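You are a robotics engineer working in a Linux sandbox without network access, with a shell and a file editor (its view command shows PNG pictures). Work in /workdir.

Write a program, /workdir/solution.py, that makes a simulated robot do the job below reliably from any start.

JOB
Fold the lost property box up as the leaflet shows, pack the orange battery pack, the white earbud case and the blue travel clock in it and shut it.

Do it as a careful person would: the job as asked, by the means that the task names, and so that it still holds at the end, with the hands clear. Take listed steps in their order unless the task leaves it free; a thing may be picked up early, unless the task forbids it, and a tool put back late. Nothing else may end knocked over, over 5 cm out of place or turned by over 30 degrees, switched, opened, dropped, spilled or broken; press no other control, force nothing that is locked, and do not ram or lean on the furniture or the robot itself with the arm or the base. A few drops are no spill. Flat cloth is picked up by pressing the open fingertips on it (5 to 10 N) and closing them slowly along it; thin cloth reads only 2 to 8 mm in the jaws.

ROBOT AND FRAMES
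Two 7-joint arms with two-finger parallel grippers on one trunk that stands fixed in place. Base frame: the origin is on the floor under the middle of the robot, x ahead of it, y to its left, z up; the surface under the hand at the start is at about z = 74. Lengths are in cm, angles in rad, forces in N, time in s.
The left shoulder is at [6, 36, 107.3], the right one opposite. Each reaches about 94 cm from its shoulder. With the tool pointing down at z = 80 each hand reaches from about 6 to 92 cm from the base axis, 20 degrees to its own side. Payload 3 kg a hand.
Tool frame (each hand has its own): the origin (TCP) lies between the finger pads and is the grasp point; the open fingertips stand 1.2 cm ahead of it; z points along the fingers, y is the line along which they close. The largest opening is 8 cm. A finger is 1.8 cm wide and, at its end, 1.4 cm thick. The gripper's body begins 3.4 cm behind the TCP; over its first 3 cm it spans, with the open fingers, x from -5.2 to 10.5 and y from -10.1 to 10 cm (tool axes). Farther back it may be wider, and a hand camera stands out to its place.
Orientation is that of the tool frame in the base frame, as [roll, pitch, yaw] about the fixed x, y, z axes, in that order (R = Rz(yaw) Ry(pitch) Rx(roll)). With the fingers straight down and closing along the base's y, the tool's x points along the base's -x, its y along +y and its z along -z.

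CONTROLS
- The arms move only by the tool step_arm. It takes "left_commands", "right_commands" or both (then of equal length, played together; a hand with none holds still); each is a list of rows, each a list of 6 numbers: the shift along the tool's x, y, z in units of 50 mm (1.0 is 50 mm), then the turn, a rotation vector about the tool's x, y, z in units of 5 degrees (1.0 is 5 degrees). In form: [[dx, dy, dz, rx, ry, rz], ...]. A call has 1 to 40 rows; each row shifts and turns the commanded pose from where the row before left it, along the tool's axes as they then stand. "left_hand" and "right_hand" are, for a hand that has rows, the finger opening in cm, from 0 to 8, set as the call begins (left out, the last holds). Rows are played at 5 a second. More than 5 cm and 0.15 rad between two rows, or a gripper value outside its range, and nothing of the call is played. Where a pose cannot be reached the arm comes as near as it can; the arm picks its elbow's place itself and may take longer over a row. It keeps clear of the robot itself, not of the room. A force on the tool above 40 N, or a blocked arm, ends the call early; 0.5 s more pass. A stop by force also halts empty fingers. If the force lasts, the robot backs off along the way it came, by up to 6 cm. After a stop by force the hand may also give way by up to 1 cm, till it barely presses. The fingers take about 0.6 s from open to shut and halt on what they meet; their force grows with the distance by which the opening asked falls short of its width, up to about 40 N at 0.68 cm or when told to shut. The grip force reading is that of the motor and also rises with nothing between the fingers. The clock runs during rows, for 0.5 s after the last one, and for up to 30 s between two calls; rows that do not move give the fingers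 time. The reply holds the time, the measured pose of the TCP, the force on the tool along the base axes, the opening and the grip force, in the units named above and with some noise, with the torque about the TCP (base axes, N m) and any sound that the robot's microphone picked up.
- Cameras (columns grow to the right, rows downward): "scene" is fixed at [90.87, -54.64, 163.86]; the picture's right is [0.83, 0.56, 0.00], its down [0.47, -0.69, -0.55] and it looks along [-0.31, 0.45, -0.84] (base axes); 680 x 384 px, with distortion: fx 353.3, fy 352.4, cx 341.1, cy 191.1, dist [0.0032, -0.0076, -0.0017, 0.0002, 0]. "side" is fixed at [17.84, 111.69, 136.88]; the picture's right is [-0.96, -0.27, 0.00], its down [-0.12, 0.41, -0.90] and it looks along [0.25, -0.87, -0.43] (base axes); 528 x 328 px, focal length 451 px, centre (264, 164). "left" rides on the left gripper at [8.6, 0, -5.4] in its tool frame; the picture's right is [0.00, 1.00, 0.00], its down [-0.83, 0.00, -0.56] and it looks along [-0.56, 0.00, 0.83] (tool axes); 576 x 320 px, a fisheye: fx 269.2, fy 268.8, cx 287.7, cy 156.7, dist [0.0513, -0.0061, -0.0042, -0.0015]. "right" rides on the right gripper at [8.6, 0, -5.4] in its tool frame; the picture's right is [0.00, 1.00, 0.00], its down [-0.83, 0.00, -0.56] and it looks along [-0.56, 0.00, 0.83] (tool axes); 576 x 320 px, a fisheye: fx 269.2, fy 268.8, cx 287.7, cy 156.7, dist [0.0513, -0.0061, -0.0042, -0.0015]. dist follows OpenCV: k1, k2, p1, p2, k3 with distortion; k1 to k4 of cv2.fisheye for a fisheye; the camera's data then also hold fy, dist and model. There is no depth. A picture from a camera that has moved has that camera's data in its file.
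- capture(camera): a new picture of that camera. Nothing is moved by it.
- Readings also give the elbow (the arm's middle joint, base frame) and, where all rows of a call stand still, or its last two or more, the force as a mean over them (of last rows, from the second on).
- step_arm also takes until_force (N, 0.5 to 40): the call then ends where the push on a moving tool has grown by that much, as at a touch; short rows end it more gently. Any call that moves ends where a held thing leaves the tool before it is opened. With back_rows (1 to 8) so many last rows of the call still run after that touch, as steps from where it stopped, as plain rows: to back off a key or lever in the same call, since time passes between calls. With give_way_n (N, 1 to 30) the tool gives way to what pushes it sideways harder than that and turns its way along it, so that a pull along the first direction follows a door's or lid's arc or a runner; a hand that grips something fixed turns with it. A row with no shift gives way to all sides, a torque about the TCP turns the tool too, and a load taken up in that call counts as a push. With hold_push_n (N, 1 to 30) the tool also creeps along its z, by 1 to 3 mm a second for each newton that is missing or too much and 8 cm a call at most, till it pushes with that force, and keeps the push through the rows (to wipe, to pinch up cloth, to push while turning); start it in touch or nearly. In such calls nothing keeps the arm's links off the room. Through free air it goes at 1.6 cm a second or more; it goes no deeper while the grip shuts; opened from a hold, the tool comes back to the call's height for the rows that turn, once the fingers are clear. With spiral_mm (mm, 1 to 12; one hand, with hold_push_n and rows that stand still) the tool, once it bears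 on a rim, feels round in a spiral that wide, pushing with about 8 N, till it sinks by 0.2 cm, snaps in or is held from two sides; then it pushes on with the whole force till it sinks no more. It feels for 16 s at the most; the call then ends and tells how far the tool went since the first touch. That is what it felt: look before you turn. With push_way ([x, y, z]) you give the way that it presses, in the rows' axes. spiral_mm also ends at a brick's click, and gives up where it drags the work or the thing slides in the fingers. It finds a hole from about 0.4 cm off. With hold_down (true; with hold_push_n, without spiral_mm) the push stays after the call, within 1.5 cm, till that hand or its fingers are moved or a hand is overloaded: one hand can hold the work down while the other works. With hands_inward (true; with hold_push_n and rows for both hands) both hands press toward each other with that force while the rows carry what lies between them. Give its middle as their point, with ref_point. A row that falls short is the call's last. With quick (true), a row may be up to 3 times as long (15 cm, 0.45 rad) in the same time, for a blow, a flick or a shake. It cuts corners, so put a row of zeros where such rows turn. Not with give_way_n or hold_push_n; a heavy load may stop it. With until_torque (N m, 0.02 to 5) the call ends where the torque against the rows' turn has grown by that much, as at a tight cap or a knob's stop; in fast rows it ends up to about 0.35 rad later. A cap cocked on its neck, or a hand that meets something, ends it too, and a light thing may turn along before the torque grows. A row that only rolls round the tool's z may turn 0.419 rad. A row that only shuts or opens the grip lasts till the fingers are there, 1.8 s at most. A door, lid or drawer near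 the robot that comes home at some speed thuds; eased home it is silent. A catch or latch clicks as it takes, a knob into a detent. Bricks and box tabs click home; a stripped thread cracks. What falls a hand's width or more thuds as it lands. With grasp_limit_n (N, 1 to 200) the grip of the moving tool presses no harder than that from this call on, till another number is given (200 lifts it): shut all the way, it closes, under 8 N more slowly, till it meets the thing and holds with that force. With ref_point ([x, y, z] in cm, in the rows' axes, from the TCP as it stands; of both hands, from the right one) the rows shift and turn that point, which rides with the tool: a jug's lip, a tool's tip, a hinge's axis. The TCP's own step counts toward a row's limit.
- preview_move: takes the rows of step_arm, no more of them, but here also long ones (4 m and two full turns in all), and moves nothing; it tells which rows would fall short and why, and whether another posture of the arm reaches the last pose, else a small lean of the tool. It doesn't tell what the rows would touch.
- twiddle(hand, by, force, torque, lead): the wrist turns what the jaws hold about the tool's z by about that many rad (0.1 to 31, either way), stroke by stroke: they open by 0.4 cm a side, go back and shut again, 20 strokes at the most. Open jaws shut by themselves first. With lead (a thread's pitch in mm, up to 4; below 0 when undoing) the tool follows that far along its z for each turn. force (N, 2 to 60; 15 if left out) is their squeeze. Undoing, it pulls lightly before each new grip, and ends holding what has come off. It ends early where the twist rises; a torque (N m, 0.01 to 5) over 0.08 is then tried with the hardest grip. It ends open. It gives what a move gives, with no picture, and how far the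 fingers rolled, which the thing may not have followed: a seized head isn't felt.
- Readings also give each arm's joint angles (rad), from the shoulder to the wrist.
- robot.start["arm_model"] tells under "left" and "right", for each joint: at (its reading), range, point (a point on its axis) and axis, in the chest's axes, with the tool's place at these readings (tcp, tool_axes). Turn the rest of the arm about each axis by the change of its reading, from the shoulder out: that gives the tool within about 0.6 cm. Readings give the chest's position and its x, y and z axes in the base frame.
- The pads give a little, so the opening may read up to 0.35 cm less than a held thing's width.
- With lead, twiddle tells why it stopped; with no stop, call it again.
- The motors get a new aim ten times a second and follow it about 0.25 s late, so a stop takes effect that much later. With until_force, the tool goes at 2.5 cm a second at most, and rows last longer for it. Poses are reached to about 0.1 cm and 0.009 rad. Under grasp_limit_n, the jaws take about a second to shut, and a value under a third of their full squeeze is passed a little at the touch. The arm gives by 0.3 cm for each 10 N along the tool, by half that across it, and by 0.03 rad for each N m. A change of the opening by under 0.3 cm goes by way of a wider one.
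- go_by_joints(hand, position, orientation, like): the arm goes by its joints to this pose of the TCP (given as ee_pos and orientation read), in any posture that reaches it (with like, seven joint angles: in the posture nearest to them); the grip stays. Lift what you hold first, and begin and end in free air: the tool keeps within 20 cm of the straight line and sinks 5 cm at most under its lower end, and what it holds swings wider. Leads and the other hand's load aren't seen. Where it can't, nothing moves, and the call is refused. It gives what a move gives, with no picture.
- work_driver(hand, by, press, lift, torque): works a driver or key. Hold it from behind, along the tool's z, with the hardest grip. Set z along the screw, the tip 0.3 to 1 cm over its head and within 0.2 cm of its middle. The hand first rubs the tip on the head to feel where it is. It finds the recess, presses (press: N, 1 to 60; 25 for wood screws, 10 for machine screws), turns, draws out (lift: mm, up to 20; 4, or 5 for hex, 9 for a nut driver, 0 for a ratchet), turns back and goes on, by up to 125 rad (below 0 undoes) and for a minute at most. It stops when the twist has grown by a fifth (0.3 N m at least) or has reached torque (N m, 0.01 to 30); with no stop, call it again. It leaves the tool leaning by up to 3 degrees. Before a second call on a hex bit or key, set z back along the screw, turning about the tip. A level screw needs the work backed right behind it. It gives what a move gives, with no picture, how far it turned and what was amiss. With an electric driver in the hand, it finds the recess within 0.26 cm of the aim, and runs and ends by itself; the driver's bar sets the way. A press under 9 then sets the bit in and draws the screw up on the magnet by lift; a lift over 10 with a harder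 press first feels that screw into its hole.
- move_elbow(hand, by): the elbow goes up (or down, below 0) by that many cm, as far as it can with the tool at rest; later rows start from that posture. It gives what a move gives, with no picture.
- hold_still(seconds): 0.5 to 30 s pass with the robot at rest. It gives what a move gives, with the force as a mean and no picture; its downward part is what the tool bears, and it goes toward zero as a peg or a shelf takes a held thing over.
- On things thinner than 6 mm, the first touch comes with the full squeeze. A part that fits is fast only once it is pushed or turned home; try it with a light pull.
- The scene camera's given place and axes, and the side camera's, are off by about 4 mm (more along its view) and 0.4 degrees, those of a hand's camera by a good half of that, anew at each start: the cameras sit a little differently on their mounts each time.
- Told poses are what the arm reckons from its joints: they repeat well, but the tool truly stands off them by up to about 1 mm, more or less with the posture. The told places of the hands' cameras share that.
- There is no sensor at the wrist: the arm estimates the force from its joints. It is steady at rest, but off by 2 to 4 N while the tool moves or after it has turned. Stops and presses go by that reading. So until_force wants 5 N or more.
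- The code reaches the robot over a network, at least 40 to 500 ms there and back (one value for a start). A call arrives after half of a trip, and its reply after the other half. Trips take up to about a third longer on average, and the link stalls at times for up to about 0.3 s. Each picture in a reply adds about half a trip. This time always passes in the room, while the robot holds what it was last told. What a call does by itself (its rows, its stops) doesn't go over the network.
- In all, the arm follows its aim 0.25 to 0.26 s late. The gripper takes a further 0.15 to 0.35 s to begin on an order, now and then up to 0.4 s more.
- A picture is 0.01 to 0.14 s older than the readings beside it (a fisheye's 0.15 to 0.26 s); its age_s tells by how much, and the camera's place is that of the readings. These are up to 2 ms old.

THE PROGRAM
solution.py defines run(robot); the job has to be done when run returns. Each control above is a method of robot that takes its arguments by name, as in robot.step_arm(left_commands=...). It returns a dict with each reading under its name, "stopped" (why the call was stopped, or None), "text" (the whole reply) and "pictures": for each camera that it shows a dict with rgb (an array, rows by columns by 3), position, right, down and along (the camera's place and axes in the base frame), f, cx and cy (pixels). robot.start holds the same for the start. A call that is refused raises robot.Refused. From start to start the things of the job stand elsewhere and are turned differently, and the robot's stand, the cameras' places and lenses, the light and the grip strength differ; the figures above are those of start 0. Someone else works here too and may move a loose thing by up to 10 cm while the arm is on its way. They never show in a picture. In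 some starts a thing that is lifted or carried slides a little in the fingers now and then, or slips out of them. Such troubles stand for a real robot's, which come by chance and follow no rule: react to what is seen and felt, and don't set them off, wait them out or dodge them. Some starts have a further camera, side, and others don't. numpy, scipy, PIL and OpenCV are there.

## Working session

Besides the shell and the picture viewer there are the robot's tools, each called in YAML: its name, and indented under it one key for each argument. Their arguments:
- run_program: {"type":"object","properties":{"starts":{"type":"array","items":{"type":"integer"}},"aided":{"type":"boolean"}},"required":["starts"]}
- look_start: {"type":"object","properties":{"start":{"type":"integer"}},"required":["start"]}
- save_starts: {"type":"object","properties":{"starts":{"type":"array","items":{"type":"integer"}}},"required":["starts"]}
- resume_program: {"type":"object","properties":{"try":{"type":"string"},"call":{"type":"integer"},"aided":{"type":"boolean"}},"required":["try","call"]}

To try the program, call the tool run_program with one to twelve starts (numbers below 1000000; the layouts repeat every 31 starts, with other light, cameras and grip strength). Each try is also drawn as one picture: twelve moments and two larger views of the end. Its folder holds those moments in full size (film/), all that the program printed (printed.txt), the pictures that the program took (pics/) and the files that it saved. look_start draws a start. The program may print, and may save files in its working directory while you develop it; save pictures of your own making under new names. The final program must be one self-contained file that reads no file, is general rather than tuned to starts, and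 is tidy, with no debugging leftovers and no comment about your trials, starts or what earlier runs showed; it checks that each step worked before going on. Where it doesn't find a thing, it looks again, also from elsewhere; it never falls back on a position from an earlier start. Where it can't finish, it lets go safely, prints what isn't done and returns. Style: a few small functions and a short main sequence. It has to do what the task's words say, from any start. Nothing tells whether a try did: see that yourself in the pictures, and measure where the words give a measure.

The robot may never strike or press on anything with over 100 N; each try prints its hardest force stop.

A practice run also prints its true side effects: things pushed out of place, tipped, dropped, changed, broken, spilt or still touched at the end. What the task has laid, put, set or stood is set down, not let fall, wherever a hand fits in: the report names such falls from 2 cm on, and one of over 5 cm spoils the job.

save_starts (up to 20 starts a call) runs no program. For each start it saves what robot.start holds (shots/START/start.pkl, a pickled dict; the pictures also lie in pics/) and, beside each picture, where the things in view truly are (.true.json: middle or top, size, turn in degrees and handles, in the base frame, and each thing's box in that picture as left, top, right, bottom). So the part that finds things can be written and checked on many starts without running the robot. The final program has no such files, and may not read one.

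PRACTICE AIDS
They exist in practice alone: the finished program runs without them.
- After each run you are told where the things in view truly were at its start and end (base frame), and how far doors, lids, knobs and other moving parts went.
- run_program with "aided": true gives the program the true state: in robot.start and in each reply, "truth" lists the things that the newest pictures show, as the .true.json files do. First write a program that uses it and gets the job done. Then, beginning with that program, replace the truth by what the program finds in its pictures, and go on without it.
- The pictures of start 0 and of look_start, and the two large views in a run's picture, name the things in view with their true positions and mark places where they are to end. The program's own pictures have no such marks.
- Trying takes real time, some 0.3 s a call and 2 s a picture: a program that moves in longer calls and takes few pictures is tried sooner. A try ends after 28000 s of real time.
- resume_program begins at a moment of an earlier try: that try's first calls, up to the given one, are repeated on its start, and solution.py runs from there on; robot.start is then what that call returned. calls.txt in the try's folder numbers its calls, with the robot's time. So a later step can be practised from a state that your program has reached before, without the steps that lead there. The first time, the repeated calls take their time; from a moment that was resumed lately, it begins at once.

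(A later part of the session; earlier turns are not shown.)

run_program:
  starts: [136,140,144,149,192,169]

```text
start 136: the program ran to its end; ended at 999 s after 466 calls; force stops 0; side effects: none; picture: runs/061_start136/film.png
truly, at the start (base frame, cm): lost property box middle [60.2, 5.1, 74.1], turned 10.0 degrees; orange battery pack middle [58.3, -29.6, 75.0], turned -75.0 degrees; lost property box inside top [60.2, 5.2, 74.2], turned 10.0 degrees; white earbud case middle [80.3, -44.8, 75.1], turned -130.0 degrees; blue travel clock middle [66.7, 45.9, 74.9], turned -138.0 degrees; lost property box left back ear middle [46.3, 13.9, 74.1], turned to 0.0 degrees (shut 90.0, open 0.0); lost property box back wall middle [58.3, 16.0, 74.1], turned to -0.0 degrees (shut 90.0, open 0.0); lost property box left lid wing middle [45.3, 25.0, 74.1], turned to 0.0 degrees (shut 90.0, open 0.0); lost property box lid middle [56.5, 26.5, 74.1], turned to 0.0 degrees (shut 90.0, open 0.0); lost property box inner wall middle [63.0, -11.4, 74.1], turned to -0.0 degrees (shut 90.0, open 0.0); lost property box left side middle [48.1, 3.0, 74.1], turned to 0.0 degrees (shut 90.0, open 0.0); lost property box lid flap middle [54.8, 36.7, 74.1], turned to 0.0 degrees (shut 90.0, open 0.0); lost property box right lid wing middle [67.6, 28.8, 74.1], turned to 0.0 degrees (shut 90.0, open 0.0); lost property box wall top middle [62.5, -8.7, 74.1], turned to -0.0 degrees (shut 90.0, open 0.0); lost property box right back ear middle [70.3, 17.9, 74.1], turned to 0.0 degrees (shut 90.0, open 0.0); lost property box front wall middle [62.0, -5.9, 74.1], turned to -0.0 degrees (shut 90.0, open 0.0)
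truly, at the end (base frame, cm): lost property box middle [59.6, -16.8, 74.1], turned 0.0 degrees; orange battery pack middle [59.6, -11.8, 75.2], turned -2.0 degrees; lost property box inside top [59.6, -16.7, 74.2], turned 0.0 degrees; white earbud case middle [63.9, -18.6, 75.3], turned -179.0 degrees; blue travel clock middle [54.9, -18.5, 75.1], turned 179.0 degrees; lost property box wall top middle [59.5, -25.1, 79.3], turned to 85.8 degrees (shut 90.0, open 0.0); lost property box front wall middle [59.5, -25.3, 76.7], turned to 89.5 degrees (shut 90.0, open 0.0); lost property box back wall middle [59.7, -8.3, 76.7], turned to 87.7 degrees (shut 90.0, open 0.0); lost property box lid flap middle [59.5, -24.4, 77.0], turned to 87.3 degrees (shut 90.0, open 0.0); lost property box inner wall middle [59.5, -24.8, 76.8], turned to 93.4 degrees (shut 90.0, open 0.0); lost property box right front ear middle [66.2, -25.1, 76.7], turned to 89.6 degrees (shut 90.0, open 0.0); lost property box right back ear middle [66.5, -8.6, 76.7], turned to 89.5 degrees (shut 90.0, open 0.0); lost property box left front ear middle [52.8, -25.0, 76.7], turned to 89.6 degrees (shut 90.0, open 0.0); lost property box left back ear middle [52.8, -8.5, 76.7], turned to 89.6 degrees (shut 90.0, open 0.0); lost property box lid middle [59.6, -16.3, 79.3], turned to 92.5 degrees (shut 90.0, open 0.0); lost property box right lid wing middle [68.7, -16.7, 77.2], turned to 94.3 degrees (shut 90.0, open 0.0)
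truly, parts that move: lost property box left back ear turns from 90 (shut) to 0 (open) degrees: 0 at the start, -53.1 to 155.9 on the way, 89.6 at the end; lost property box back wall turns from 90 (shut) to 0 (open) degrees: -0 at the start, -1.4 to 90.5 on the way, 87.7 at the end; lost property box left lid wing turns from 90 (shut) to 0 (open) degrees: 0 at the start, 0 to 157.8 on the way, 92.1 at the end; lost property box lid turns from 90 (shut) to 0 (open) degrees: 0 at the start, -0.6 to 92.5 on the way, 92.5 at the end; lost property box inner wall turns from 90 (shut) to 0 (open) degrees: -0 at the start, -0 to 106.5 on the way, 93.4 at the end; lost property box left side turns from 90 (shut) to 0 (open) degrees: 0 at the start, 0 to 156.1 on the way, 89.2 at the end; lost property box lid flap turns from 90 (shut) to 0 (open) degrees: 0 at the start, -0.5 to 119.5 on the way, 87.3 at the end; lost property box right lid wing turns from 90 (shut) to 0 (open) degrees: 0 at the start, -0.1 to 161.5 on the way, 94.3 at the end
The box is folded, packed and shut.

start 140: the program ran to its end; ended at 1086 s after 500 calls; force stops 0; side effects: none; picture: runs/061_start140/film.png
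truly, at the start (base frame, cm): lost property box middle [70.3, 18.0, 74.1], turned 160.0 degrees; orange battery pack middle [67.8, -22.5, 75.0], turned 1.0 degrees; lost property box inside top [70.2, 17.9, 74.2], turned 160.0 degrees; white earbud case middle [84.5, -15.1, 75.1], turned -4.0 degrees; blue travel clock middle [66.5, 54.4, 74.9], turned 109.0 degrees; lost property box lid flap middle [59.5, -12.2, 74.1], turned to 0.0 degrees (shut 90.0, open 0.0); lost property box right front ear middle [62.5, 32.6, 74.1], turned to -0.0 degrees (shut 90.0, open 0.0); lost property box right side middle [58.8, 22.1, 74.1], turned to 0.0 degrees (shut 90.0, open 0.0); lost property box lid middle [62.9, -2.5, 74.1], turned to 0.0 degrees (shut 90.0, open 0.0); lost property box left lid wing middle [73.5, -6.6, 74.1], turned to 0.0 degrees (shut 90.0, open 0.0); lost property box right back ear middle [55.1, 11.7, 74.1], turned to 0.0 degrees (shut 90.0, open 0.0); lost property box right lid wing middle [52.2, 1.0, 74.1], turned to 0.0 degrees (shut 90.0, open 0.0); lost property box front wall middle [74.0, 28.4, 74.1], turned to -0.0 degrees (shut 90.0, open 0.0); lost property box back wall middle [66.5, 7.6, 74.1], turned to -0.0 degrees (shut 90.0, open 0.0); lost property box wall top middle [74.9, 31.1, 74.1], turned to -0.0 degrees (shut 90.0, open 0.0); lost property box left back ear middle [78.0, 3.6, 74.1], turned to 0.0 degrees (shut 90.0, open 0.0)
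truly, at the end (base frame, cm): lost property box middle [64.4, 16.8, 74.1], turned -178.0 degrees; orange battery pack middle [64.6, 11.8, 75.2], turned 4.0 degrees; lost property box inside top [64.4, 16.7, 74.2], turned -178.0 degrees; white earbud case middle [68.7, 18.7, 75.3], turned 1.0 degrees; blue travel clock middle [59.5, 18.5, 75.1], turned 92.0 degrees; lost property box wall top middle [64.1, 25.1, 79.3], turned to 85.6 degrees (shut 90.0, open 0.0); lost property box back wall middle [64.7, 8.3, 76.7], turned to 87.8 degrees (shut 90.0, open 0.0); lost property box front wall middle [64.1, 25.3, 76.7], turned to 89.5 degrees (shut 90.0, open 0.0); lost property box lid flap middle [64.1, 24.5, 77.1], turned to 87.5 degrees (shut 90.0, open 0.0); lost property box inner wall middle [64.1, 24.8, 76.8], turned to 93.5 degrees (shut 90.0, open 0.0); lost property box left back ear middle [71.5, 8.8, 76.7], turned to 89.5 degrees (shut 90.0, open 0.0); lost property box left front ear middle [70.8, 25.3, 76.7], turned to 89.6 degrees (shut 90.0, open 0.0); lost property box right back ear middle [57.8, 8.4, 76.7], turned to 89.6 degrees (shut 90.0, open 0.0); lost property box right front ear middle [57.4, 24.8, 76.7], turned to 89.6 degrees (shut 90.0, open 0.0); lost property box lid middle [64.4, 16.3, 79.3], turned to 92.3 degrees (shut 90.0, open 0.0); lost property box left lid wing middle [73.5, 17.0, 77.2], turned to 95.1 degrees (shut 90.0, open 0.0)
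truly, parts that move: lost property box lid flap turns from 90 (shut) to 0 (open) degrees: 0 at the start, 0 to 119.8 on the way, 87.5 at the end; lost property box right front ear turns from 90 (shut) to 0 (open) degrees: -0 at the start, -38.7 to 140.3 on the way, 89.6 at the end; lost property box right side turns from 90 (shut) to 0 (open) degrees: 0 at the start, 0 to 153.6 on the way, 89.2 at the end; lost property box lid turns from 90 (shut) to 0 (open) degrees: 0 at the start, -1.4 to 92.3 on the way, 92.3 at the end; lost property box left lid wing turns from 90 (shut) to 0 (open) degrees: 0 at the start, -0.1 to 162.6 on the way, 95.1 at the end; lost property box right back ear turns from 90 (shut) to 0 (open) degrees: 0 at the start, -43.5 to 160.1 on the way, 89.6 at the end; lost property box right lid wing turns from 90 (shut) to 0 (open) degrees: 0 at the start, 0 to 157.2 on the way, 92 at the end; lost property box front wall turns from 90 (shut) to 0 (open) degrees: -0 at the start, -0 to 90.7 on the way, 89.5 at the end
The box is folded, packed and shut.

start 144: the program ran to its end; ended at 1141 s after 532 calls; force stops 0; side effects: none; picture: runs/061_start144/film.png
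truly, at the start (base frame, cm): lost property box middle [62.1, 0.4, 74.1], turned 174.0 degrees; orange battery pack middle [60.2, -40.8, 75.0], turned 115.0 degrees; lost property box inside top [62.1, 0.3, 74.2], turned 174.0 degrees; white earbud case middle [73.1, -31.3, 75.2], turned -78.0 degrees; blue travel clock middle [63.4, 34.0, 74.9], turned 160.0 degrees; lost property box inner wall middle [63.9, 17.0, 74.1], turned to -0.0 degrees (shut 90.0, open 0.0); lost property box wall top middle [63.6, 14.2, 74.1], turned to -0.0 degrees (shut 90.0, open 0.0); lost property box right front ear middle [51.2, 12.8, 74.1], turned to -0.0 degrees (shut 90.0, open 0.0); lost property box front wall middle [63.3, 11.4, 74.1], turned to -0.0 degrees (shut 90.0, open 0.0); lost property box lid flap middle [58.6, -31.5, 74.1], turned to 0.0 degrees (shut 90.0, open 0.0); lost property box right side middle [50.0, 1.7, 74.1], turned to -0.0 degrees (shut 90.0, open 0.0); lost property box left front ear middle [75.4, 10.1, 74.1], turned to 0.0 degrees (shut 90.0, open 0.0); lost property box lid middle [59.7, -21.3, 74.1], turned to -0.0 degrees (shut 90.0, open 0.0); lost property box left lid wing middle [70.9, -22.9, 74.1], turned to -0.0 degrees (shut 90.0, open 0.0); lost property box right lid wing middle [48.4, -20.4, 74.1], turned to 0.0 degrees (shut 90.0, open 0.0); lost property box left side middle [74.3, -1.0, 74.1], turned to 0.0 degrees (shut 90.0, open 0.0)
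truly, at the end (base frame, cm): lost property box middle [63.7, 17.0, 74.1], turned -179.0 degrees; orange battery pack middle [63.9, 12.3, 75.2], turned -178.0 degrees; lost property box inside top [63.7, 16.8, 74.2], turned -179.0 degrees; white earbud case middle [67.9, 19.2, 75.3], turned 1.0 degrees; blue travel clock middle [58.9, 19.1, 75.1], turned -180.0 degrees; lost property box wall top middle [63.5, 25.2, 79.3], turned to 86.1 degrees (shut 90.0, open 0.0); lost property box lid flap middle [63.5, 24.6, 77.1], turned to 87.6 degrees (shut 90.0, open 0.0); lost property box front wall middle [63.5, 25.4, 76.7], turned to 89.5 degrees (shut 90.0, open 0.0); lost property box back wall middle [63.8, 8.4, 76.7], turned to 87.7 degrees (shut 90.0, open 0.0); lost property box inner wall middle [63.5, 24.9, 76.8], turned to 93.1 degrees (shut 90.0, open 0.0); lost property box left front ear middle [70.2, 25.3, 76.7], turned to 89.6 degrees (shut 90.0, open 0.0); lost property box left back ear middle [70.6, 8.8, 76.7], turned to 89.5 degrees (shut 90.0, open 0.0); lost property box right front ear middle [56.9, 25.1, 76.7], turned to 89.6 degrees (shut 90.0, open 0.0); lost property box right back ear middle [57.0, 8.6, 76.7], turned to 89.5 degrees (shut 90.0, open 0.0); lost property box lid middle [63.7, 16.4, 79.3], turned to 92.2 degrees (shut 90.0, open 0.0); lost property box left lid wing middle [72.8, 16.9, 77.3], turned to 94.1 degrees (shut 90.0, open 0.0)
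truly, parts that move: lost property box inner wall turns from 90 (shut) to 0 (open) degrees: -0 at the start, -0 to 106.5 on the way, 93.1 at the end; lost property box wall top turns from 90 (shut) to 0 (open) degrees: -0 at the start, -0 to 100.1 on the way, 86.1 at the end; lost property box right front ear turns from 90 (shut) to 0 (open) degrees: -0 at the start, -36.8 to 142.1 on the way, 89.6 at the end; lost property box front wall turns from 90 (shut) to 0 (open) degrees: -0 at the start, -0.4 to 90.6 on the way, 89.5 at the end; lost property box lid flap turns from 90 (shut) to 0 (open) degrees: 0 at the start, -0.9 to 119 on the way, 87.6 at the end; lost property box right side turns from 90 (shut) to 0 (open) degrees: -0 at the start, -0 to 153.8 on the way, 90 at the end; lost property box left front ear turns from 90 (shut) to 0 (open) degrees: 0 at the start, -41.8 to 142.4 on the way, 89.6 at the end; lost property box lid turns from 90 (shut) to 0 (open) degrees: -0 at the start, -1.2 to 92.2 on the way, 92.2 at the end
pack the white earbud case: the white earbud case is not gripped where it was seen
The box is folded, packed and shut.

start 149: the program ran to its end; ended at 1105 s after 492 calls; force stops 0; side effects: none; picture: runs/061_start149/film.png
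truly, at the start (base frame, cm): lost property box middle [65.1, 13.5, 74.1], turned 180.0 degrees; orange battery pack middle [87.8, -26.9, 75.0], turned 22.0 degrees; lost property box inside top [65.1, 13.4, 74.2], turned 180.0 degrees; white earbud case middle [63.2, -30.0, 75.1], turned -163.0 degrees; blue travel clock middle [57.9, 42.8, 74.9], turned -101.0 degrees; lost property box right front ear middle [53.0, 24.7, 74.1], turned to -0.0 degrees (shut 90.0, open 0.0); lost property box front wall middle [65.2, 24.6, 74.1], turned to -0.0 degrees (shut 90.0, open 0.0); lost property box right side middle [52.9, 13.6, 74.1], turned to 0.0 degrees (shut 90.0, open 0.0); lost property box lid flap middle [65.0, -18.5, 74.1], turned to 0.0 degrees (shut 90.0, open 0.0); lost property box wall top middle [65.2, 27.4, 74.1], turned to -0.0 degrees (shut 90.0, open 0.0); lost property box right lid wing middle [53.8, -8.6, 74.1], turned to 0.0 degrees (shut 90.0, open 0.0); lost property box inner wall middle [65.2, 30.2, 74.1], turned to -0.0 degrees (shut 90.0, open 0.0); lost property box lid middle [65.1, -8.2, 74.1], turned to 0.0 degrees (shut 90.0, open 0.0); lost property box right back ear middle [52.9, 2.6, 74.1], turned to 0.0 degrees (shut 90.0, open 0.0); lost property box left front ear middle [77.3, 24.6, 74.1], turned to -0.0 degrees (shut 90.0, open 0.0); lost property box back wall middle [65.1, 2.5, 74.1], turned to -0.0 degrees (shut 90.0, open 0.0)
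truly, at the end (base frame, cm): lost property box middle [63.8, 17.1, 74.1], turned -179.0 degrees; orange battery pack middle [64.0, 12.3, 75.2], turned 2.0 degrees; lost property box inside top [63.8, 16.9, 74.2], turned -179.0 degrees; white earbud case middle [68.5, 19.1, 75.3], turned -179.0 degrees; blue travel clock middle [59.3, 19.0, 75.1], turned -89.0 degrees; lost property box wall top middle [63.7, 25.3, 79.3], turned to 85.3 degrees (shut 90.0, open 0.0); lost property box lid flap middle [63.7, 24.7, 77.1], turned to 87.6 degrees (shut 90.0, open 0.0); lost property box front wall middle [63.7, 25.5, 76.7], turned to 89.5 degrees (shut 90.0, open 0.0); lost property box back wall middle [63.9, 8.5, 76.7], turned to 87.7 degrees (shut 90.0, open 0.0); lost property box inner wall middle [63.7, 25.0, 76.8], turned to 93.9 degrees (shut 90.0, open 0.0); lost property box left front ear middle [70.3, 25.4, 76.7], turned to 89.6 degrees (shut 90.0, open 0.0); lost property box left back ear middle [70.7, 8.9, 76.7], turned to 89.5 degrees (shut 90.0, open 0.0); lost property box right front ear middle [57.0, 25.2, 76.7], turned to 89.6 degrees (shut 90.0, open 0.0); lost property box right back ear middle [57.1, 8.7, 76.7], turned to 89.5 degrees (shut 90.0, open 0.0); lost property box lid middle [63.8, 16.5, 79.3], turned to 92.3 degrees (shut 90.0, open 0.0); lost property box left lid wing middle [72.9, 17.0, 77.2], turned to 93.8 degrees (shut 90.0, open 0.0)
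truly, parts that move: lost property box right front ear turns from 90 (shut) to 0 (open) degrees: -0 at the start, -38.8 to 141.8 on the way, 89.6 at the end; lost property box front wall turns from 90 (shut) to 0 (open) degrees: -0 at the start, -0.2 to 90.6 on the way, 89.5 at the end; lost property box right side turns from 90 (shut) to 0 (open) degrees: 0 at the start, 0 to 153.7 on the way, 89.8 at the end; lost property box lid flap turns from 90 (shut) to 0 (open) degrees: 0 at the start, -1.1 to 119.9 on the way, 87.6 at the end; lost property box wall top turns from 90 (shut) to 0 (open) degrees: -0 at the start, -0 to 99.4 on the way, 85.3 at the end; lost property box right lid wing turns from 90 (shut) to 0 (open) degrees: 0 at the start, 0 to 157.5 on the way, 92.3 at the end; lost property box inner wall turns from 90 (shut) to 0 (open) degrees: -0 at the start, -0 to 106.1 on the way, 93.9 at the end; lost property box lid turns from 90 (shut) to 0 (open) degrees: 0 at the start, -0.7 to 92.3 on the way, 92.3 at the end
The box is folded, packed and shut.

start 192: the program ran to its end; ended at 1079 s after 506 calls; force stops 0; side effects: none; picture: runs/061_start192/film.png
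truly, at the start (base frame, cm): lost property box middle [65.6, -3.0, 74.1], turned 178.0 degrees; orange battery pack middle [66.9, -49.6, 75.0], turned -17.0 degrees; lost property box inside top [65.6, -3.1, 74.2], turned 178.0 degrees; white earbud case middle [71.8, -37.5, 75.3], turned 125.0 degrees; blue travel clock middle [62.4, 25.5, 74.9], turned -118.0 degrees; lost property box inner wall middle [66.3, 13.7, 74.1], turned to -0.0 degrees (shut 90.0, open 0.0); lost property box wall top middle [66.1, 10.9, 74.1], turned to -0.0 degrees (shut 90.0, open 0.0); lost property box right lid wing middle [53.4, -24.6, 74.1], turned to 0.0 degrees (shut 90.0, open 0.0); lost property box front wall middle [66.0, 8.1, 74.1], turned to -0.0 degrees (shut 90.0, open 0.0); lost property box right front ear middle [53.9, 8.7, 74.1], turned to -0.0 degrees (shut 90.0, open 0.0); lost property box lid flap middle [64.3, -35.0, 74.1], turned to -0.0 degrees (shut 90.0, open 0.0); lost property box left front ear middle [78.2, 7.7, 74.1], turned to -0.0 degrees (shut 90.0, open 0.0); lost property box lid middle [64.7, -24.7, 74.1], turned to 0.0 degrees (shut 90.0, open 0.0); lost property box right back ear middle [53.0, -13.5, 74.1], turned to 0.0 degrees (shut 90.0, open 0.0); lost property box right side middle [53.4, -2.5, 74.1], turned to -0.0 degrees (shut 90.0, open 0.0); lost property box back wall middle [65.1, -14.0, 74.1], turned to -0.0 degrees (shut 90.0, open 0.0)
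truly, at the end (base frame, cm): lost property box middle [58.9, 17.1, 74.1], turned -180.0 degrees; orange battery pack middle [58.8, 12.5, 75.2], turned 0.0 degrees; lost property box inside top [58.9, 17.0, 74.2], turned -180.0 degrees; white earbud case middle [63.3, 19.0, 75.3], turned 179.0 degrees; blue travel clock middle [54.3, 19.1, 75.1], turned -90.0 degrees; lost property box wall top middle [58.8, 25.3, 79.3], turned to 86.7 degrees (shut 90.0, open 0.0); lost property box back wall middle [58.9, 8.5, 76.7], turned to 87.7 degrees (shut 90.0, open 0.0); lost property box front wall middle [58.8, 25.6, 76.7], turned to 89.5 degrees (shut 90.0, open 0.0); lost property box lid flap middle [58.8, 24.7, 77.1], turned to 87.4 degrees (shut 90.0, open 0.0); lost property box inner wall middle [58.8, 25.1, 76.8], turned to 92.5 degrees (shut 90.0, open 0.0); lost property box left front ear middle [65.5, 25.4, 76.7], turned to 89.6 degrees (shut 90.0, open 0.0); lost property box left back ear middle [65.7, 8.9, 76.7], turned to 89.5 degrees (shut 90.0, open 0.0); lost property box right back ear middle [52.1, 8.8, 76.7], turned to 89.5 degrees (shut 90.0, open 0.0); lost property box right front ear middle [52.1, 25.3, 76.7], turned to 89.6 degrees (shut 90.0, open 0.0); lost property box lid middle [58.9, 16.5, 79.3], turned to 92.4 degrees (shut 90.0, open 0.0); lost property box left lid wing middle [67.9, 17.0, 77.2], turned to 94.6 degrees (shut 90.0, open 0.0)
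truly, parts that move: lost property box inner wall turns from 90 (shut) to 0 (open) degrees: -0 at the start, -0.1 to 104.4 on the way, 92.5 at the end; lost property box wall top turns from 90 (shut) to 0 (open) degrees: -0 at the start, -0.1 to 100.4 on the way, 86.7 at the end; lost property box right lid wing turns from 90 (shut) to 0 (open) degrees: 0 at the start, 0 to 158.1 on the way, 92.5 at the end; lost property box front wall turns from 90 (shut) to 0 (open) degrees: -0 at the start, -0 to 90.6 on the way, 89.5 at the end; lost property box right front ear turns from 90 (shut) to 0 (open) degrees: -0 at the start, -51.8 to 139.5 on the way, 89.6 at the end; lost property box lid flap turns from 90 (shut) to 0 (open) degrees: -0 at the start, -1.5 to 122.2 on the way, 87.4 at the end; lost property box left front ear turns from 90 (shut) to 0 (open) degrees: -0 at the start, -47.2 to 144.2 on the way, 89.6 at the end; lost property box lid turns from 90 (shut) to 0 (open) degrees: 0 at the start, -1.7 to 92.4 on the way, 92.4 at the end
pack the orange battery pack: stopped in row 7 (right hand): the held thing left the tool; the commanded pose is now the measured one
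The box is folded, packed and shut.

start 169: the program ran to its end; ended at 979 s after 458 calls; force stops 0; side effects: none; picture: runs/061_start169/film.png
truly, at the start (base frame, cm): lost property box middle [53.9, -0.4, 74.1], turned -169.0 degrees; orange battery pack middle [48.1, -43.4, 75.0], turned 84.0 degrees; lost property box inside top [53.9, -0.6, 74.2], turned -169.0 degrees; white earbud case middle [63.5, -41.3, 75.1], turned 87.0 degrees; blue travel clock middle [66.2, 20.9, 74.9], turned 47.0 degrees; lost property box lid flap middle [59.9, -31.9, 74.1], turned to 0.0 degrees (shut 90.0, open 0.0); lost property box lid middle [58.0, -21.8, 74.1], turned to 0.0 degrees (shut 90.0, open 0.0); lost property box right lid wing middle [46.9, -24.3, 74.1], turned to 0.0 degrees (shut 90.0, open 0.0); lost property box left front ear middle [63.8, 12.8, 74.1], turned to -0.0 degrees (shut 90.0, open 0.0); lost property box left lid wing middle [69.1, -20.1, 74.1], turned to 0.0 degrees (shut 90.0, open 0.0); lost property box back wall middle [56.0, -11.3, 74.1], turned to -0.0 degrees (shut 90.0, open 0.0); lost property box right back ear middle [44.0, -13.5, 74.1], turned to 0.0 degrees (shut 90.0, open 0.0); lost property box left side middle [65.9, 1.8, 74.1], turned to 0.0 degrees (shut 90.0, open 0.0); lost property box front wall middle [51.8, 10.4, 74.1], turned to -0.0 degrees (shut 90.0, open 0.0); lost property box wall top middle [51.3, 13.2, 74.1], turned to -0.0 degrees (shut 90.0, open 0.0); lost property box inner wall middle [50.8, 16.0, 74.1], turned to -0.0 degrees (shut 90.0, open 0.0)
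truly, at the end (base frame, cm): lost property box middle [53.9, 16.8, 74.1], turned -178.0 degrees; orange battery pack middle [54.1, 12.1, 75.2], turned 2.0 degrees; lost property box inside top [54.0, 16.7, 74.2], turned -178.0 degrees; white earbud case middle [58.4, 19.1, 75.3], turned 180.0 degrees; blue travel clock middle [49.2, 18.8, 75.1], turned 91.0 degrees; lost property box wall top middle [53.7, 25.1, 79.3], turned to 85.5 degrees (shut 90.0, open 0.0); lost property box back wall middle [54.2, 8.3, 76.7], turned to 87.7 degrees (shut 90.0, open 0.0); lost property box front wall middle [53.7, 25.3, 76.7], turned to 89.5 degrees (shut 90.0, open 0.0); lost property box lid flap middle [53.7, 24.5, 77.1], turned to 87.4 degrees (shut 90.0, open 0.0); lost property box inner wall middle [53.7, 24.8, 76.8], turned to 93.7 degrees (shut 90.0, open 0.0); lost property box left front ear middle [60.4, 25.2, 76.7], turned to 89.6 degrees (shut 90.0, open 0.0); lost property box left back ear middle [61.0, 8.8, 76.7], turned to 89.5 degrees (shut 90.0, open 0.0); lost property box right back ear middle [47.4, 8.4, 76.7], turned to 89.5 degrees (shut 90.0, open 0.0); lost property box right front ear middle [47.1, 24.9, 76.7], turned to 89.6 degrees (shut 90.0, open 0.0); lost property box lid middle [54.0, 16.3, 79.3], turned to 92.4 degrees (shut 90.0, open 0.0); lost property box left lid wing middle [63.0, 16.9, 77.2], turned to 94.5 degrees (shut 90.0, open 0.0)
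truly, parts that move: lost property box lid flap turns from 90 (shut) to 0 (open) degrees: 0 at the start, -2 to 119.5 on the way, 87.4 at the end; lost property box lid turns from 90 (shut) to 0 (open) degrees: 0 at the start, -0.3 to 92.4 on the way, 92.4 at the end; lost property box right lid wing turns from 90 (shut) to 0 (open) degrees: 0 at the start, 0 to 159.3 on the way, 93.1 at the end; lost property box left front ear turns from 90 (shut) to 0 (open) degrees: -0 at the start, -55 to 141.4 on the way, 89.6 at the end; lost property box left lid wing turns from 90 (shut) to 0 (open) degrees: 0 at the start, -0.1 to 161.7 on the way, 94.5 at the end; lost property box back wall turns from 90 (shut) to 0 (open) degrees: -0 at the start, -1.1 to 90.5 on the way, 87.7 at the end; lost property box right back ear turns from 90 (shut) to 0 (open) degrees: 0 at the start, -52.6 to 157.2 on the way, 89.5 at the end; lost property box left side turns from 90 (shut) to 0 (open) degrees: 0 at the start, -0.1 to 156.4 on the way, 90 at the end
The box is folded, packed and shut.
```

run_program:
  starts: [155,156,157,159,160,162,165,166,168,170]

```text
start 155: the program ran to its end; ended at 1213 s after 511 calls; force stops 0; side effects: none; picture: runs/062_start155/film.png
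truly, at the start (base frame, cm): lost property box middle [49.7, 7.9, 74.1], turned -168.0 degrees; orange battery pack middle [46.3, -35.9, 75.0], turned 118.0 degrees; lost property box inside top [49.7, 7.7, 74.2], turned -168.0 degrees; white earbud case middle [62.0, -49.9, 75.1], turned -145.0 degrees; blue travel clock middle [64.1, 34.8, 74.9], turned 67.0 degrees; lost property box left front ear middle [59.3, 21.3, 74.1], turned to -0.0 degrees (shut 90.0, open 0.0); lost property box lid flap middle [56.4, -23.5, 74.1], turned to 0.0 degrees (shut 90.0, open 0.0); lost property box left side middle [61.6, 10.4, 74.1], turned to 0.0 degrees (shut 90.0, open 0.0); lost property box wall top middle [46.8, 21.5, 74.1], turned to -0.0 degrees (shut 90.0, open 0.0); lost property box front wall middle [47.4, 18.7, 74.1], turned to -0.0 degrees (shut 90.0, open 0.0); lost property box inner wall middle [46.2, 24.2, 74.1], turned to -0.0 degrees (shut 90.0, open 0.0); lost property box lid middle [54.3, -13.4, 74.1], turned to 0.0 degrees (shut 90.0, open 0.0); lost property box left lid wing middle [65.4, -11.4, 74.1], turned to 0.0 degrees (shut 90.0, open 0.0); lost property box right lid wing middle [43.3, -16.2, 74.1], turned to 0.0 degrees (shut 90.0, open 0.0); lost property box left back ear middle [63.9, -0.3, 74.1], turned to 0.0 degrees (shut 90.0, open 0.0); box leaflet middle [83.6, -1.4, 87.3], turned -96.0 degrees
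truly, at the end (base frame, cm): lost property box middle [49.0, 16.8, 74.1], turned -178.0 degrees; orange battery pack middle [48.9, 11.4, 75.2], turned 176.0 degrees; lost property box inside top [49.0, 16.7, 74.2], turned -178.0 degrees; white earbud case middle [53.5, 18.7, 75.3], turned -89.0 degrees; blue travel clock middle [44.4, 18.5, 75.1], turned 92.0 degrees; lost property box wall top middle [48.8, 25.1, 79.3], turned to 86.3 degrees (shut 90.0, open 0.0); lost property box front wall middle [48.8, 25.3, 76.7], turned to 89.5 degrees (shut 90.0, open 0.0); lost property box lid flap middle [48.8, 24.4, 77.0], turned to 87.4 degrees (shut 90.0, open 0.0); lost property box back wall middle [49.3, 8.2, 76.7], turned to 87.7 degrees (shut 90.0, open 0.0); lost property box inner wall middle [48.8, 24.8, 76.8], turned to 92.9 degrees (shut 90.0, open 0.0); lost property box left front ear middle [55.5, 25.2, 76.7], turned to 89.6 degrees (shut 90.0, open 0.0); lost property box left back ear middle [56.1, 8.8, 76.7], turned to 89.5 degrees (shut 90.0, open 0.0); lost property box right front ear middle [42.1, 24.9, 76.7], turned to 89.6 degrees (shut 90.0, open 0.0); lost property box right back ear middle [42.4, 8.4, 76.7], turned to 89.5 degrees (shut 90.0, open 0.0); lost property box lid middle [49.0, 16.3, 79.3], turned to 92.4 degrees (shut 90.0, open 0.0); lost property box left lid wing middle [58.1, 16.9, 77.2], turned to 94.0 degrees (shut 90.0, open 0.0)
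truly, parts that move: lost property box left front ear turns from 90 (shut) to 0 (open) degrees: -0 at the start, -51.3 to 141.3 on the way, 89.6 at the end; lost property box lid flap turns from 90 (shut) to 0 (open) degrees: 0 at the start, -0.4 to 119.6 on the way, 87.4 at the end; lost property box left side turns from 90 (shut) to 0 (open) degrees: 0 at the start, -0.1 to 155.5 on the way, 90.3 at the end; lost property box wall top turns from 90 (shut) to 0 (open) degrees: -0 at the start, -0 to 100.2 on the way, 86.3 at the end; lost property box front wall turns from 90 (shut) to 0 (open) degrees: -0 at the start, -0 to 90.6 on the way, 89.5 at the end; lost property box inner wall turns from 90 (shut) to 0 (open) degrees: -0 at the start, -0 to 106.4 on the way, 92.9 at the end; lost property box lid turns from 90 (shut) to 0 (open) degrees: 0 at the start, -0.8 to 92.4 on the way, 92.4 at the end; lost property box left lid wing turns from 90 (shut) to 0 (open) degrees: 0 at the start, -0.1 to 160.3 on the way, 94 at the end
pack the white earbud case: stopped in row 21 (right hand): the held thing left the tool; the commanded pose is now the measured one
The box is folded, packed and shut.

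start 156: the program ran to its end; ended at 1055 s after 525 calls; force stops 0; side effects: orange battery pack was let fall 5 cm into its place; picture: runs/062_start156/film.png
truly, at the start (base frame, cm): lost property box middle [68.5, 1.4, 74.1], turned 172.0 degrees; orange battery pack middle [60.3, -35.3, 75.1], turned 73.0 degrees; lost property box inside top [68.5, 1.3, 74.2], turned 172.0 degrees; white earbud case middle [75.1, -40.8, 75.1], turned 144.0 degrees; blue travel clock middle [61.1, 40.8, 74.9], turned 138.0 degrees; lost property box right lid wing middle [54.2, -19.0, 74.1], turned to 0.0 degrees (shut 90.0, open 0.0); lost property box lid flap middle [64.0, -30.4, 74.1], turned to -0.0 degrees (shut 90.0, open 0.0); lost property box lid middle [65.5, -20.2, 74.1], turned to -0.0 degrees (shut 90.0, open 0.0); lost property box right back ear middle [54.9, -7.8, 74.1], turned to 0.0 degrees (shut 90.0, open 0.0); lost property box right front ear middle [58.0, 14.1, 74.1], turned to 0.0 degrees (shut 90.0, open 0.0); lost property box right side middle [56.4, 3.1, 74.1], turned to 0.0 degrees (shut 90.0, open 0.0); lost property box back wall middle [67.0, -9.6, 74.1], turned to -0.0 degrees (shut 90.0, open 0.0); lost property box left lid wing middle [76.6, -22.1, 74.1], turned to 0.0 degrees (shut 90.0, open 0.0); lost property box front wall middle [70.1, 12.4, 74.1], turned to -0.0 degrees (shut 90.0, open 0.0); lost property box wall top middle [70.5, 15.2, 74.1], turned to -0.0 degrees (shut 90.0, open 0.0); lost property box inner wall middle [70.9, 17.9, 74.1], turned to -0.0 degrees (shut 90.0, open 0.0)
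truly, at the end (base frame, cm): lost property box middle [62.5, 27.5, 74.1], turned 180.0 degrees; orange battery pack middle [61.0, -4.9, 75.0], turned 0.0 degrees; lost property box inside top [62.5, 27.4, 74.2], turned 180.0 degrees; white earbud case middle [75.5, -51.7, 75.1], turned -180.0 degrees; blue travel clock middle [59.7, 64.1, 74.9], turned -180.0 degrees; lost property box wall top middle [62.5, 35.8, 79.3], turned to 86.4 degrees (shut 90.0, open 0.0); lost property box left lid wing middle [71.5, 5.4, 76.7], turned to 93.3 degrees (shut 90.0, open 0.0); lost property box left back ear middle [69.2, 19.3, 76.7], turned to 90.1 degrees (shut 90.0, open 0.0); lost property box lid middle [62.4, 5.8, 74.7], turned to 0.3 degrees (shut 90.0, open 0.0); lost property box right back ear middle [55.6, 19.4, 76.7], turned to 91.3 degrees (shut 90.0, open 0.0); lost property box right lid wing middle [53.2, 5.5, 76.7], turned to 92.4 degrees (shut 90.0, open 0.0); lost property box back wall middle [62.4, 16.5, 74.2], turned to 2.2 degrees (shut 90.0, open 0.0); lost property box front wall middle [62.5, 36.0, 76.7], turned to 89.5 degrees (shut 90.0, open 0.0); lost property box inner wall middle [62.5, 35.5, 76.8], turned to 92.8 degrees (shut 90.0, open 0.0); lost property box lid flap middle [62.3, -3.0, 77.1], turned to 68.7 degrees (shut 90.0, open 0.0); lost property box left front ear middle [69.2, 35.7, 76.7], turned to 89.6 degrees (shut 90.0, open 0.0)
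truly, parts that move: lost property box right lid wing turns from 90 (shut) to 0 (open) degrees: 0 at the start, 0 to 158.1 on the way, 92.4 at the end; lost property box lid flap turns from 90 (shut) to 0 (open) degrees: -0 at the start, -0.3 to 119.2 on the way, 68.7 at the end; lost property box lid turns from 90 (shut) to 0 (open) degrees: -0 at the start, -0.8 to 13.4 on the way, 0.3 at the end; lost property box right back ear turns from 90 (shut) to 0 (open) degrees: 0 at the start, -39.9 to 159.6 on the way, 91.3 at the end; lost property box right front ear turns from 90 (shut) to 0 (open) degrees: 0 at the start, -33.5 to 141.8 on the way, 89.6 at the end; lost property box right side turns from 90 (shut) to 0 (open) degrees: 0 at the start, 0 to 152.8 on the way, 89.8 at the end; lost property box back wall turns from 90 (shut) to 0 (open) degrees: -0 at the start, -0.2 to 80.8 on the way, 2.2 at the end; lost property box left lid wing turns from 90 (shut) to 0 (open) degrees: 0 at the start, -0.1 to 159.5 on the way, 93.3 at the end
pack the orange battery pack: stopped in row 19 (right hand): the held thing left the tool; the commanded pose is now the measured one
pack the orange battery pack: the right hand fell short by 2.4 cm
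pack the orange battery pack: the right hand fell short by 2.1 cm
pack the orange battery pack: the right hand fell short by 1.5 cm
Stopped: could not pack the orange battery pack. Not done: packing, shutting the lid.

start 157: the program ran to its end; ended at 1115 s after 532 calls; force stops 1, the hardest at 44 N; side effects: none; picture: runs/062_start157/film.png
truly, at the start (base frame, cm): lost property box middle [64.1, 16.0, 74.1], turned 162.0 degrees; orange battery pack middle [56.6, -33.9, 75.0], turned -115.0 degrees; lost property box inside top [64.1, 15.9, 74.2], turned 162.0 degrees; white earbud case middle [85.7, -32.1, 75.1], turned -90.0 degrees; blue travel clock middle [69.1, 43.4, 74.9], turned 88.0 degrees; lost property box front wall middle [67.5, 26.5, 74.1], turned to -0.0 degrees (shut 90.0, open 0.0); lost property box right front ear middle [55.9, 30.3, 74.1], turned to -0.0 degrees (shut 90.0, open 0.0); lost property box right side middle [52.5, 19.7, 74.1], turned to 0.0 degrees (shut 90.0, open 0.0); lost property box left lid wing middle [68.2, -8.6, 74.1], turned to 0.0 degrees (shut 90.0, open 0.0); lost property box wall top middle [68.3, 29.2, 74.1], turned to -0.0 degrees (shut 90.0, open 0.0); lost property box lid flap middle [54.4, -14.6, 74.1], turned to 0.0 degrees (shut 90.0, open 0.0); lost property box inner wall middle [69.2, 31.9, 74.1], turned to -0.0 degrees (shut 90.0, open 0.0); lost property box lid middle [57.5, -4.8, 74.1], turned to 0.0 degrees (shut 90.0, open 0.0); lost property box back wall middle [60.8, 5.4, 74.1], turned to -0.0 degrees (shut 90.0, open 0.0); lost property box right back ear middle [49.2, 9.2, 74.1], turned to 0.0 degrees (shut 90.0, open 0.0); lost property box left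 front ear middle [79.1, 22.9, 74.1], turned to -0.0 degrees (shut 90.0, open 0.0)
truly, at the end (base frame, cm): lost property box middle [58.5, 17.0, 74.1], turned -179.0 degrees; orange battery pack middle [58.6, 12.1, 75.2], turned -179.0 degrees; lost property box inside top [58.5, 16.9, 74.2], turned -179.0 degrees; white earbud case middle [62.9, 18.8, 75.3], turned 1.0 degrees; blue travel clock middle [53.8, 18.9, 75.1], turned 89.0 degrees; lost property box wall top middle [58.4, 25.2, 79.3], turned to 92.2 degrees (shut 90.0, open 0.0); lost property box back wall middle [58.5, 8.4, 76.7], turned to 87.7 degrees (shut 90.0, open 0.0); lost property box front wall middle [58.4, 25.5, 76.7], turned to 89.5 degrees (shut 90.0, open 0.0); lost property box lid flap middle [58.4, 24.6, 77.0], turned to 87.3 degrees (shut 90.0, open 0.0); lost property box inner wall middle [58.4, 25.0, 76.7], turned to 87.0 degrees (shut 90.0, open 0.0); lost property box left front ear middle [65.0, 25.3, 76.7], turned to 89.6 degrees (shut 90.0, open 0.0); lost property box left back ear middle [65.4, 8.8, 76.7], turned to 89.5 degrees (shut 90.0, open 0.0); lost property box right front ear middle [51.7, 25.2, 76.7], turned to 89.6 degrees (shut 90.0, open 0.0); lost property box right back ear middle [51.7, 8.7, 76.7], turned to 89.5 degrees (shut 90.0, open 0.0); lost property box lid middle [58.5, 16.4, 79.3], turned to 92.5 degrees (shut 90.0, open 0.0); lost property box left lid wing middle [67.6, 16.9, 77.2], turned to 94.0 degrees (shut 90.0, open 0.0)
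truly, parts that move: lost property box front wall turns from 90 (shut) to 0 (open) degrees: -0 at the start, -0 to 90.6 on the way, 89.5 at the end; lost property box right front ear turns from 90 (shut) to 0 (open) degrees: -0 at the start, -36.3 to 142.3 on the way, 89.6 at the end; lost property box right side turns from 90 (shut) to 0 (open) degrees: 0 at the start, 0 to 153.5 on the way, 89.6 at the end; lost property box left lid wing turns from 90 (shut) to 0 (open) degrees: 0 at the start, -0.1 to 160.8 on the way, 94 at the end; lost property box wall top turns from 90 (shut) to 0 (open) degrees: -0 at the start, -0 to 99.3 on the way, 92.2 at the end; lost property box lid flap turns from 90 (shut) to 0 (open) degrees: 0 at the start, -0.5 to 120.2 on the way, 87.3 at the end; lost property box inner wall turns from 90 (shut) to 0 (open) degrees: -0 at the start, -0 to 98.9 on the way, 87 at the end; lost property box lid turns from 90 (shut) to 0 (open) degrees: 0 at the start, -0.5 to 92.5 on the way, 92.5 at the end
raise the back wall: stopped in row 8 (left hand): the force on the tool passed its limit at 44 N (the readings are from after the stop); the commanded pose is now the measured one
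pack the orange battery pack: the orange battery pack is not gripped where it was seen
The box is folded, packed and shut.

start 159: the program ran to its end; ended at 1105 s after 495 calls; force stops 0; side effects: none; picture: runs/062_start159/film.png
truly, at the start (base frame, cm): lost property box middle [65.6, -3.8, 74.1], turned -171.0 degrees; orange battery pack middle [78.1, -29.5, 75.2], turned 101.0 degrees; lost property box inside top [65.7, -3.9, 74.2], turned -171.0 degrees; white earbud case middle [55.1, -33.8, 75.2], turned -54.0 degrees; blue travel clock middle [61.8, 34.0, 74.9], turned -132.0 degrees; lost property box right lid wing middle [57.9, -27.4, 74.1], turned to -0.0 degrees (shut 90.0, open 0.0); lost property box right front ear middle [51.9, 5.3, 74.1], turned to -0.0 degrees (shut 90.0, open 0.0); lost property box inner wall middle [63.0, 12.7, 74.1], turned to -0.0 degrees (shut 90.0, open 0.0); lost property box wall top middle [63.5, 10.0, 74.1], turned to -0.0 degrees (shut 90.0, open 0.0); lost property box right back ear middle [55.3, -16.5, 74.1], turned to 0.0 degrees (shut 90.0, open 0.0); lost property box lid middle [69.0, -25.3, 74.1], turned to -0.0 degrees (shut 90.0, open 0.0); lost property box front wall middle [63.9, 7.2, 74.1], turned to -0.0 degrees (shut 90.0, open 0.0); lost property box back wall middle [67.4, -14.7, 74.1], turned to -0.0 degrees (shut 90.0, open 0.0); lost property box lid flap middle [70.7, -35.5, 74.1], turned to 0.0 degrees (shut 90.0, open 0.0); lost property box right side middle [53.6, -5.7, 74.1], turned to -0.0 degrees (shut 90.0, open 0.0); lost property box left lid wing middle [80.3, -23.9, 74.1], turned to 0.0 degrees (shut 90.0, open 0.0)
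truly, at the end (base frame, cm): lost property box middle [58.4, 17.0, 74.1], turned -179.0 degrees; orange battery pack middle [58.5, 12.5, 75.2], turned -178.0 degrees; lost property box inside top [58.4, 16.9, 74.2], turned -179.0 degrees; white earbud case middle [63.1, 19.2, 75.3], turned 2.0 degrees; blue travel clock middle [53.8, 19.1, 75.1], turned -86.0 degrees; lost property box wall top middle [58.2, 25.3, 79.3], turned to 88.2 degrees (shut 90.0, open 0.0); lost property box back wall middle [58.6, 8.5, 76.7], turned to 87.7 degrees (shut 90.0, open 0.0); lost property box front wall middle [58.2, 25.5, 76.7], turned to 89.5 degrees (shut 90.0, open 0.0); lost property box lid flap middle [58.2, 24.7, 77.0], turned to 87.4 degrees (shut 90.0, open 0.0); lost property box inner wall middle [58.2, 25.0, 76.8], turned to 91.0 degrees (shut 90.0, open 0.0); lost property box left back ear middle [65.5, 9.0, 76.7], turned to 89.5 degrees (shut 90.0, open 0.0); lost property box left front ear middle [64.9, 25.4, 76.7], turned to 89.6 degrees (shut 90.0, open 0.0); lost property box right back ear middle [51.8, 8.6, 76.7], turned to 89.5 degrees (shut 90.0, open 0.0); lost property box right front ear middle [51.5, 25.1, 76.7], turned to 89.6 degrees (shut 90.0, open 0.0); lost property box lid middle [58.4, 16.5, 79.3], turned to 92.5 degrees (shut 90.0, open 0.0); lost property box left lid wing middle [67.5, 17.1, 77.2], turned to 93.8 degrees (shut 90.0, open 0.0)
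truly, parts that move: lost property box right lid wing turns from 90 (shut) to 0 (open) degrees: -0 at the start, -0.1 to 158 on the way, 92.3 at the end; lost property box right front ear turns from 90 (shut) to 0 (open) degrees: -0 at the start, -39.2 to 139 on the way, 89.6 at the end; lost property box inner wall turns from 90 (shut) to 0 (open) degrees: -0 at the start, -0 to 101.1 on the way, 91 at the end; lost property box wall top turns from 90 (shut) to 0 (open) degrees: -0 at the start, -0 to 99.4 on the way, 88.2 at the end; lost property box right back ear turns from 90 (shut) to 0 (open) degrees: 0 at the start, -46 to 158.4 on the way, 89.5 at the end; lost property box lid turns from 90 (shut) to 0 (open) degrees: -0 at the start, -0.3 to 92.5 on the way, 92.5 at the end; lost property box front wall turns from 90 (shut) to 0 (open) degrees: -0 at the start, -0 to 90.6 on the way, 89.5 at the end; lost property box back wall turns from 90 (shut) to 0 (open) degrees: -0 at the start, -1.2 to 90.5 on the way, 87.7 at the end
The box is folded, packed and shut.

start 160: the program ran to its end; ended at 1233 s after 507 calls; force stops 0; side effects: none; picture: runs/062_start160/film.png
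truly, at the start (base frame, cm): lost property box middle [59.8, 7.4, 74.1], turned -165.0 degrees; orange battery pack middle [62.5, -32.7, 75.0], turned -149.0 degrees; lost property box inside top [59.8, 7.3, 74.2], turned -165.0 degrees; white earbud case middle [53.3, -27.5, 75.1], turned -90.0 degrees; blue travel clock middle [70.3, 37.9, 74.9], turned 2.0 degrees; lost property box right lid wing middle [54.7, -16.9, 74.1], turned to 0.0 degrees (shut 90.0, open 0.0); lost property box lid flap middle [68.2, -23.5, 74.1], turned to 0.0 degrees (shut 90.0, open 0.0); lost property box lid middle [65.5, -13.6, 74.1], turned to 0.0 degrees (shut 90.0, open 0.0); lost property box right back ear middle [50.9, -6.4, 74.1], turned to 0.0 degrees (shut 90.0, open 0.0); lost property box front wall middle [56.8, 18.1, 74.1], turned to -0.0 degrees (shut 90.0, open 0.0); lost property box wall top middle [56.1, 20.8, 74.1], turned to -0.0 degrees (shut 90.0, open 0.0); lost property box inner wall middle [55.4, 23.5, 74.1], turned to -0.0 degrees (shut 90.0, open 0.0); lost property box left front ear middle [68.6, 21.4, 74.1], turned to -0.0 degrees (shut 90.0, open 0.0); lost property box back wall middle [62.7, -3.3, 74.1], turned to -0.0 degrees (shut 90.0, open 0.0); lost property box right front ear middle [45.1, 15.0, 74.1], turned to -0.0 degrees (shut 90.0, open 0.0); lost property box left side middle [71.5, 10.6, 74.1], turned to 0.0 degrees (shut 90.0, open 0.0)
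truly, at the end (base frame, cm): lost property box middle [59.2, 17.0, 74.1], turned -180.0 degrees; orange battery pack middle [59.2, 12.3, 75.2], turned -180.0 degrees; lost property box inside top [59.2, 16.9, 74.2], turned -180.0 degrees; white earbud case middle [63.8, 19.1, 75.3], turned 0.0 degrees; blue travel clock middle [54.5, 19.2, 75.1], turned 1.0 degrees; lost property box wall top middle [59.2, 25.3, 79.3], turned to 85.3 degrees (shut 90.0, open 0.0); lost property box front wall middle [59.2, 25.5, 76.7], turned to 89.5 degrees (shut 90.0, open 0.0); lost property box back wall middle [59.3, 8.4, 76.7], turned to 87.7 degrees (shut 90.0, open 0.0); lost property box lid flap middle [59.2, 24.6, 77.0], turned to 87.2 degrees (shut 90.0, open 0.0); lost property box inner wall middle [59.2, 25.0, 76.8], turned to 93.9 degrees (shut 90.0, open 0.0); lost property box left front ear middle [65.8, 25.3, 76.7], turned to 89.6 degrees (shut 90.0, open 0.0); lost property box left back ear middle [66.1, 8.8, 76.7], turned to 89.5 degrees (shut 90.0, open 0.0); lost property box right front ear middle [52.5, 25.2, 76.7], turned to 89.6 degrees (shut 90.0, open 0.0); lost property box right back ear middle [52.5, 8.7, 76.7], turned to 89.5 degrees (shut 90.0, open 0.0); lost property box lid middle [59.2, 16.5, 79.2], turned to 92.7 degrees (shut 90.0, open 0.0); lost property box left lid wing middle [68.3, 16.9, 77.2], turned to 94.0 degrees (shut 90.0, open 0.0)
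truly, parts that move: lost property box right lid wing turns from 90 (shut) to 0 (open) degrees: 0 at the start, 0 to 157.9 on the way, 92.7 at the end; lost property box lid flap turns from 90 (shut) to 0 (open) degrees: 0 at the start, -1.2 to 123.4 on the way, 87.2 at the end; lost property box lid turns from 90 (shut) to 0 (open) degrees: 0 at the start, -0.7 to 92.7 on the way, 92.7 at the end; lost property box right back ear turns from 90 (shut) to 0 (open) degrees: 0 at the start, -53 to 157.1 on the way, 89.5 at the end; lost property box front wall turns from 90 (shut) to 0 (open) degrees: -0 at the start, -0 to 90.6 on the way, 89.5 at the end; lost property box wall top turns from 90 (shut) to 0 (open) degrees: -0 at the start, -0 to 99.7 on the way, 85.3 at the end; lost property box inner wall turns from 90 (shut) to 0 (open) degrees: -0 at the start, -0 to 107.2 on the way, 93.9 at the end; lost property box left front ear turns from 90 (shut) to 0 (open) degrees: -0 at the start, -43.8 to 141.6 on the way, 89.6 at the end
moving the orange battery pack aside: the fingers met something beside the orange battery pack
The box is folded, packed and shut.

start 162: the program ran to its end; ended at 1082 s after 468 calls; force stops 0; side effects: none; picture: runs/062_start162/film.png
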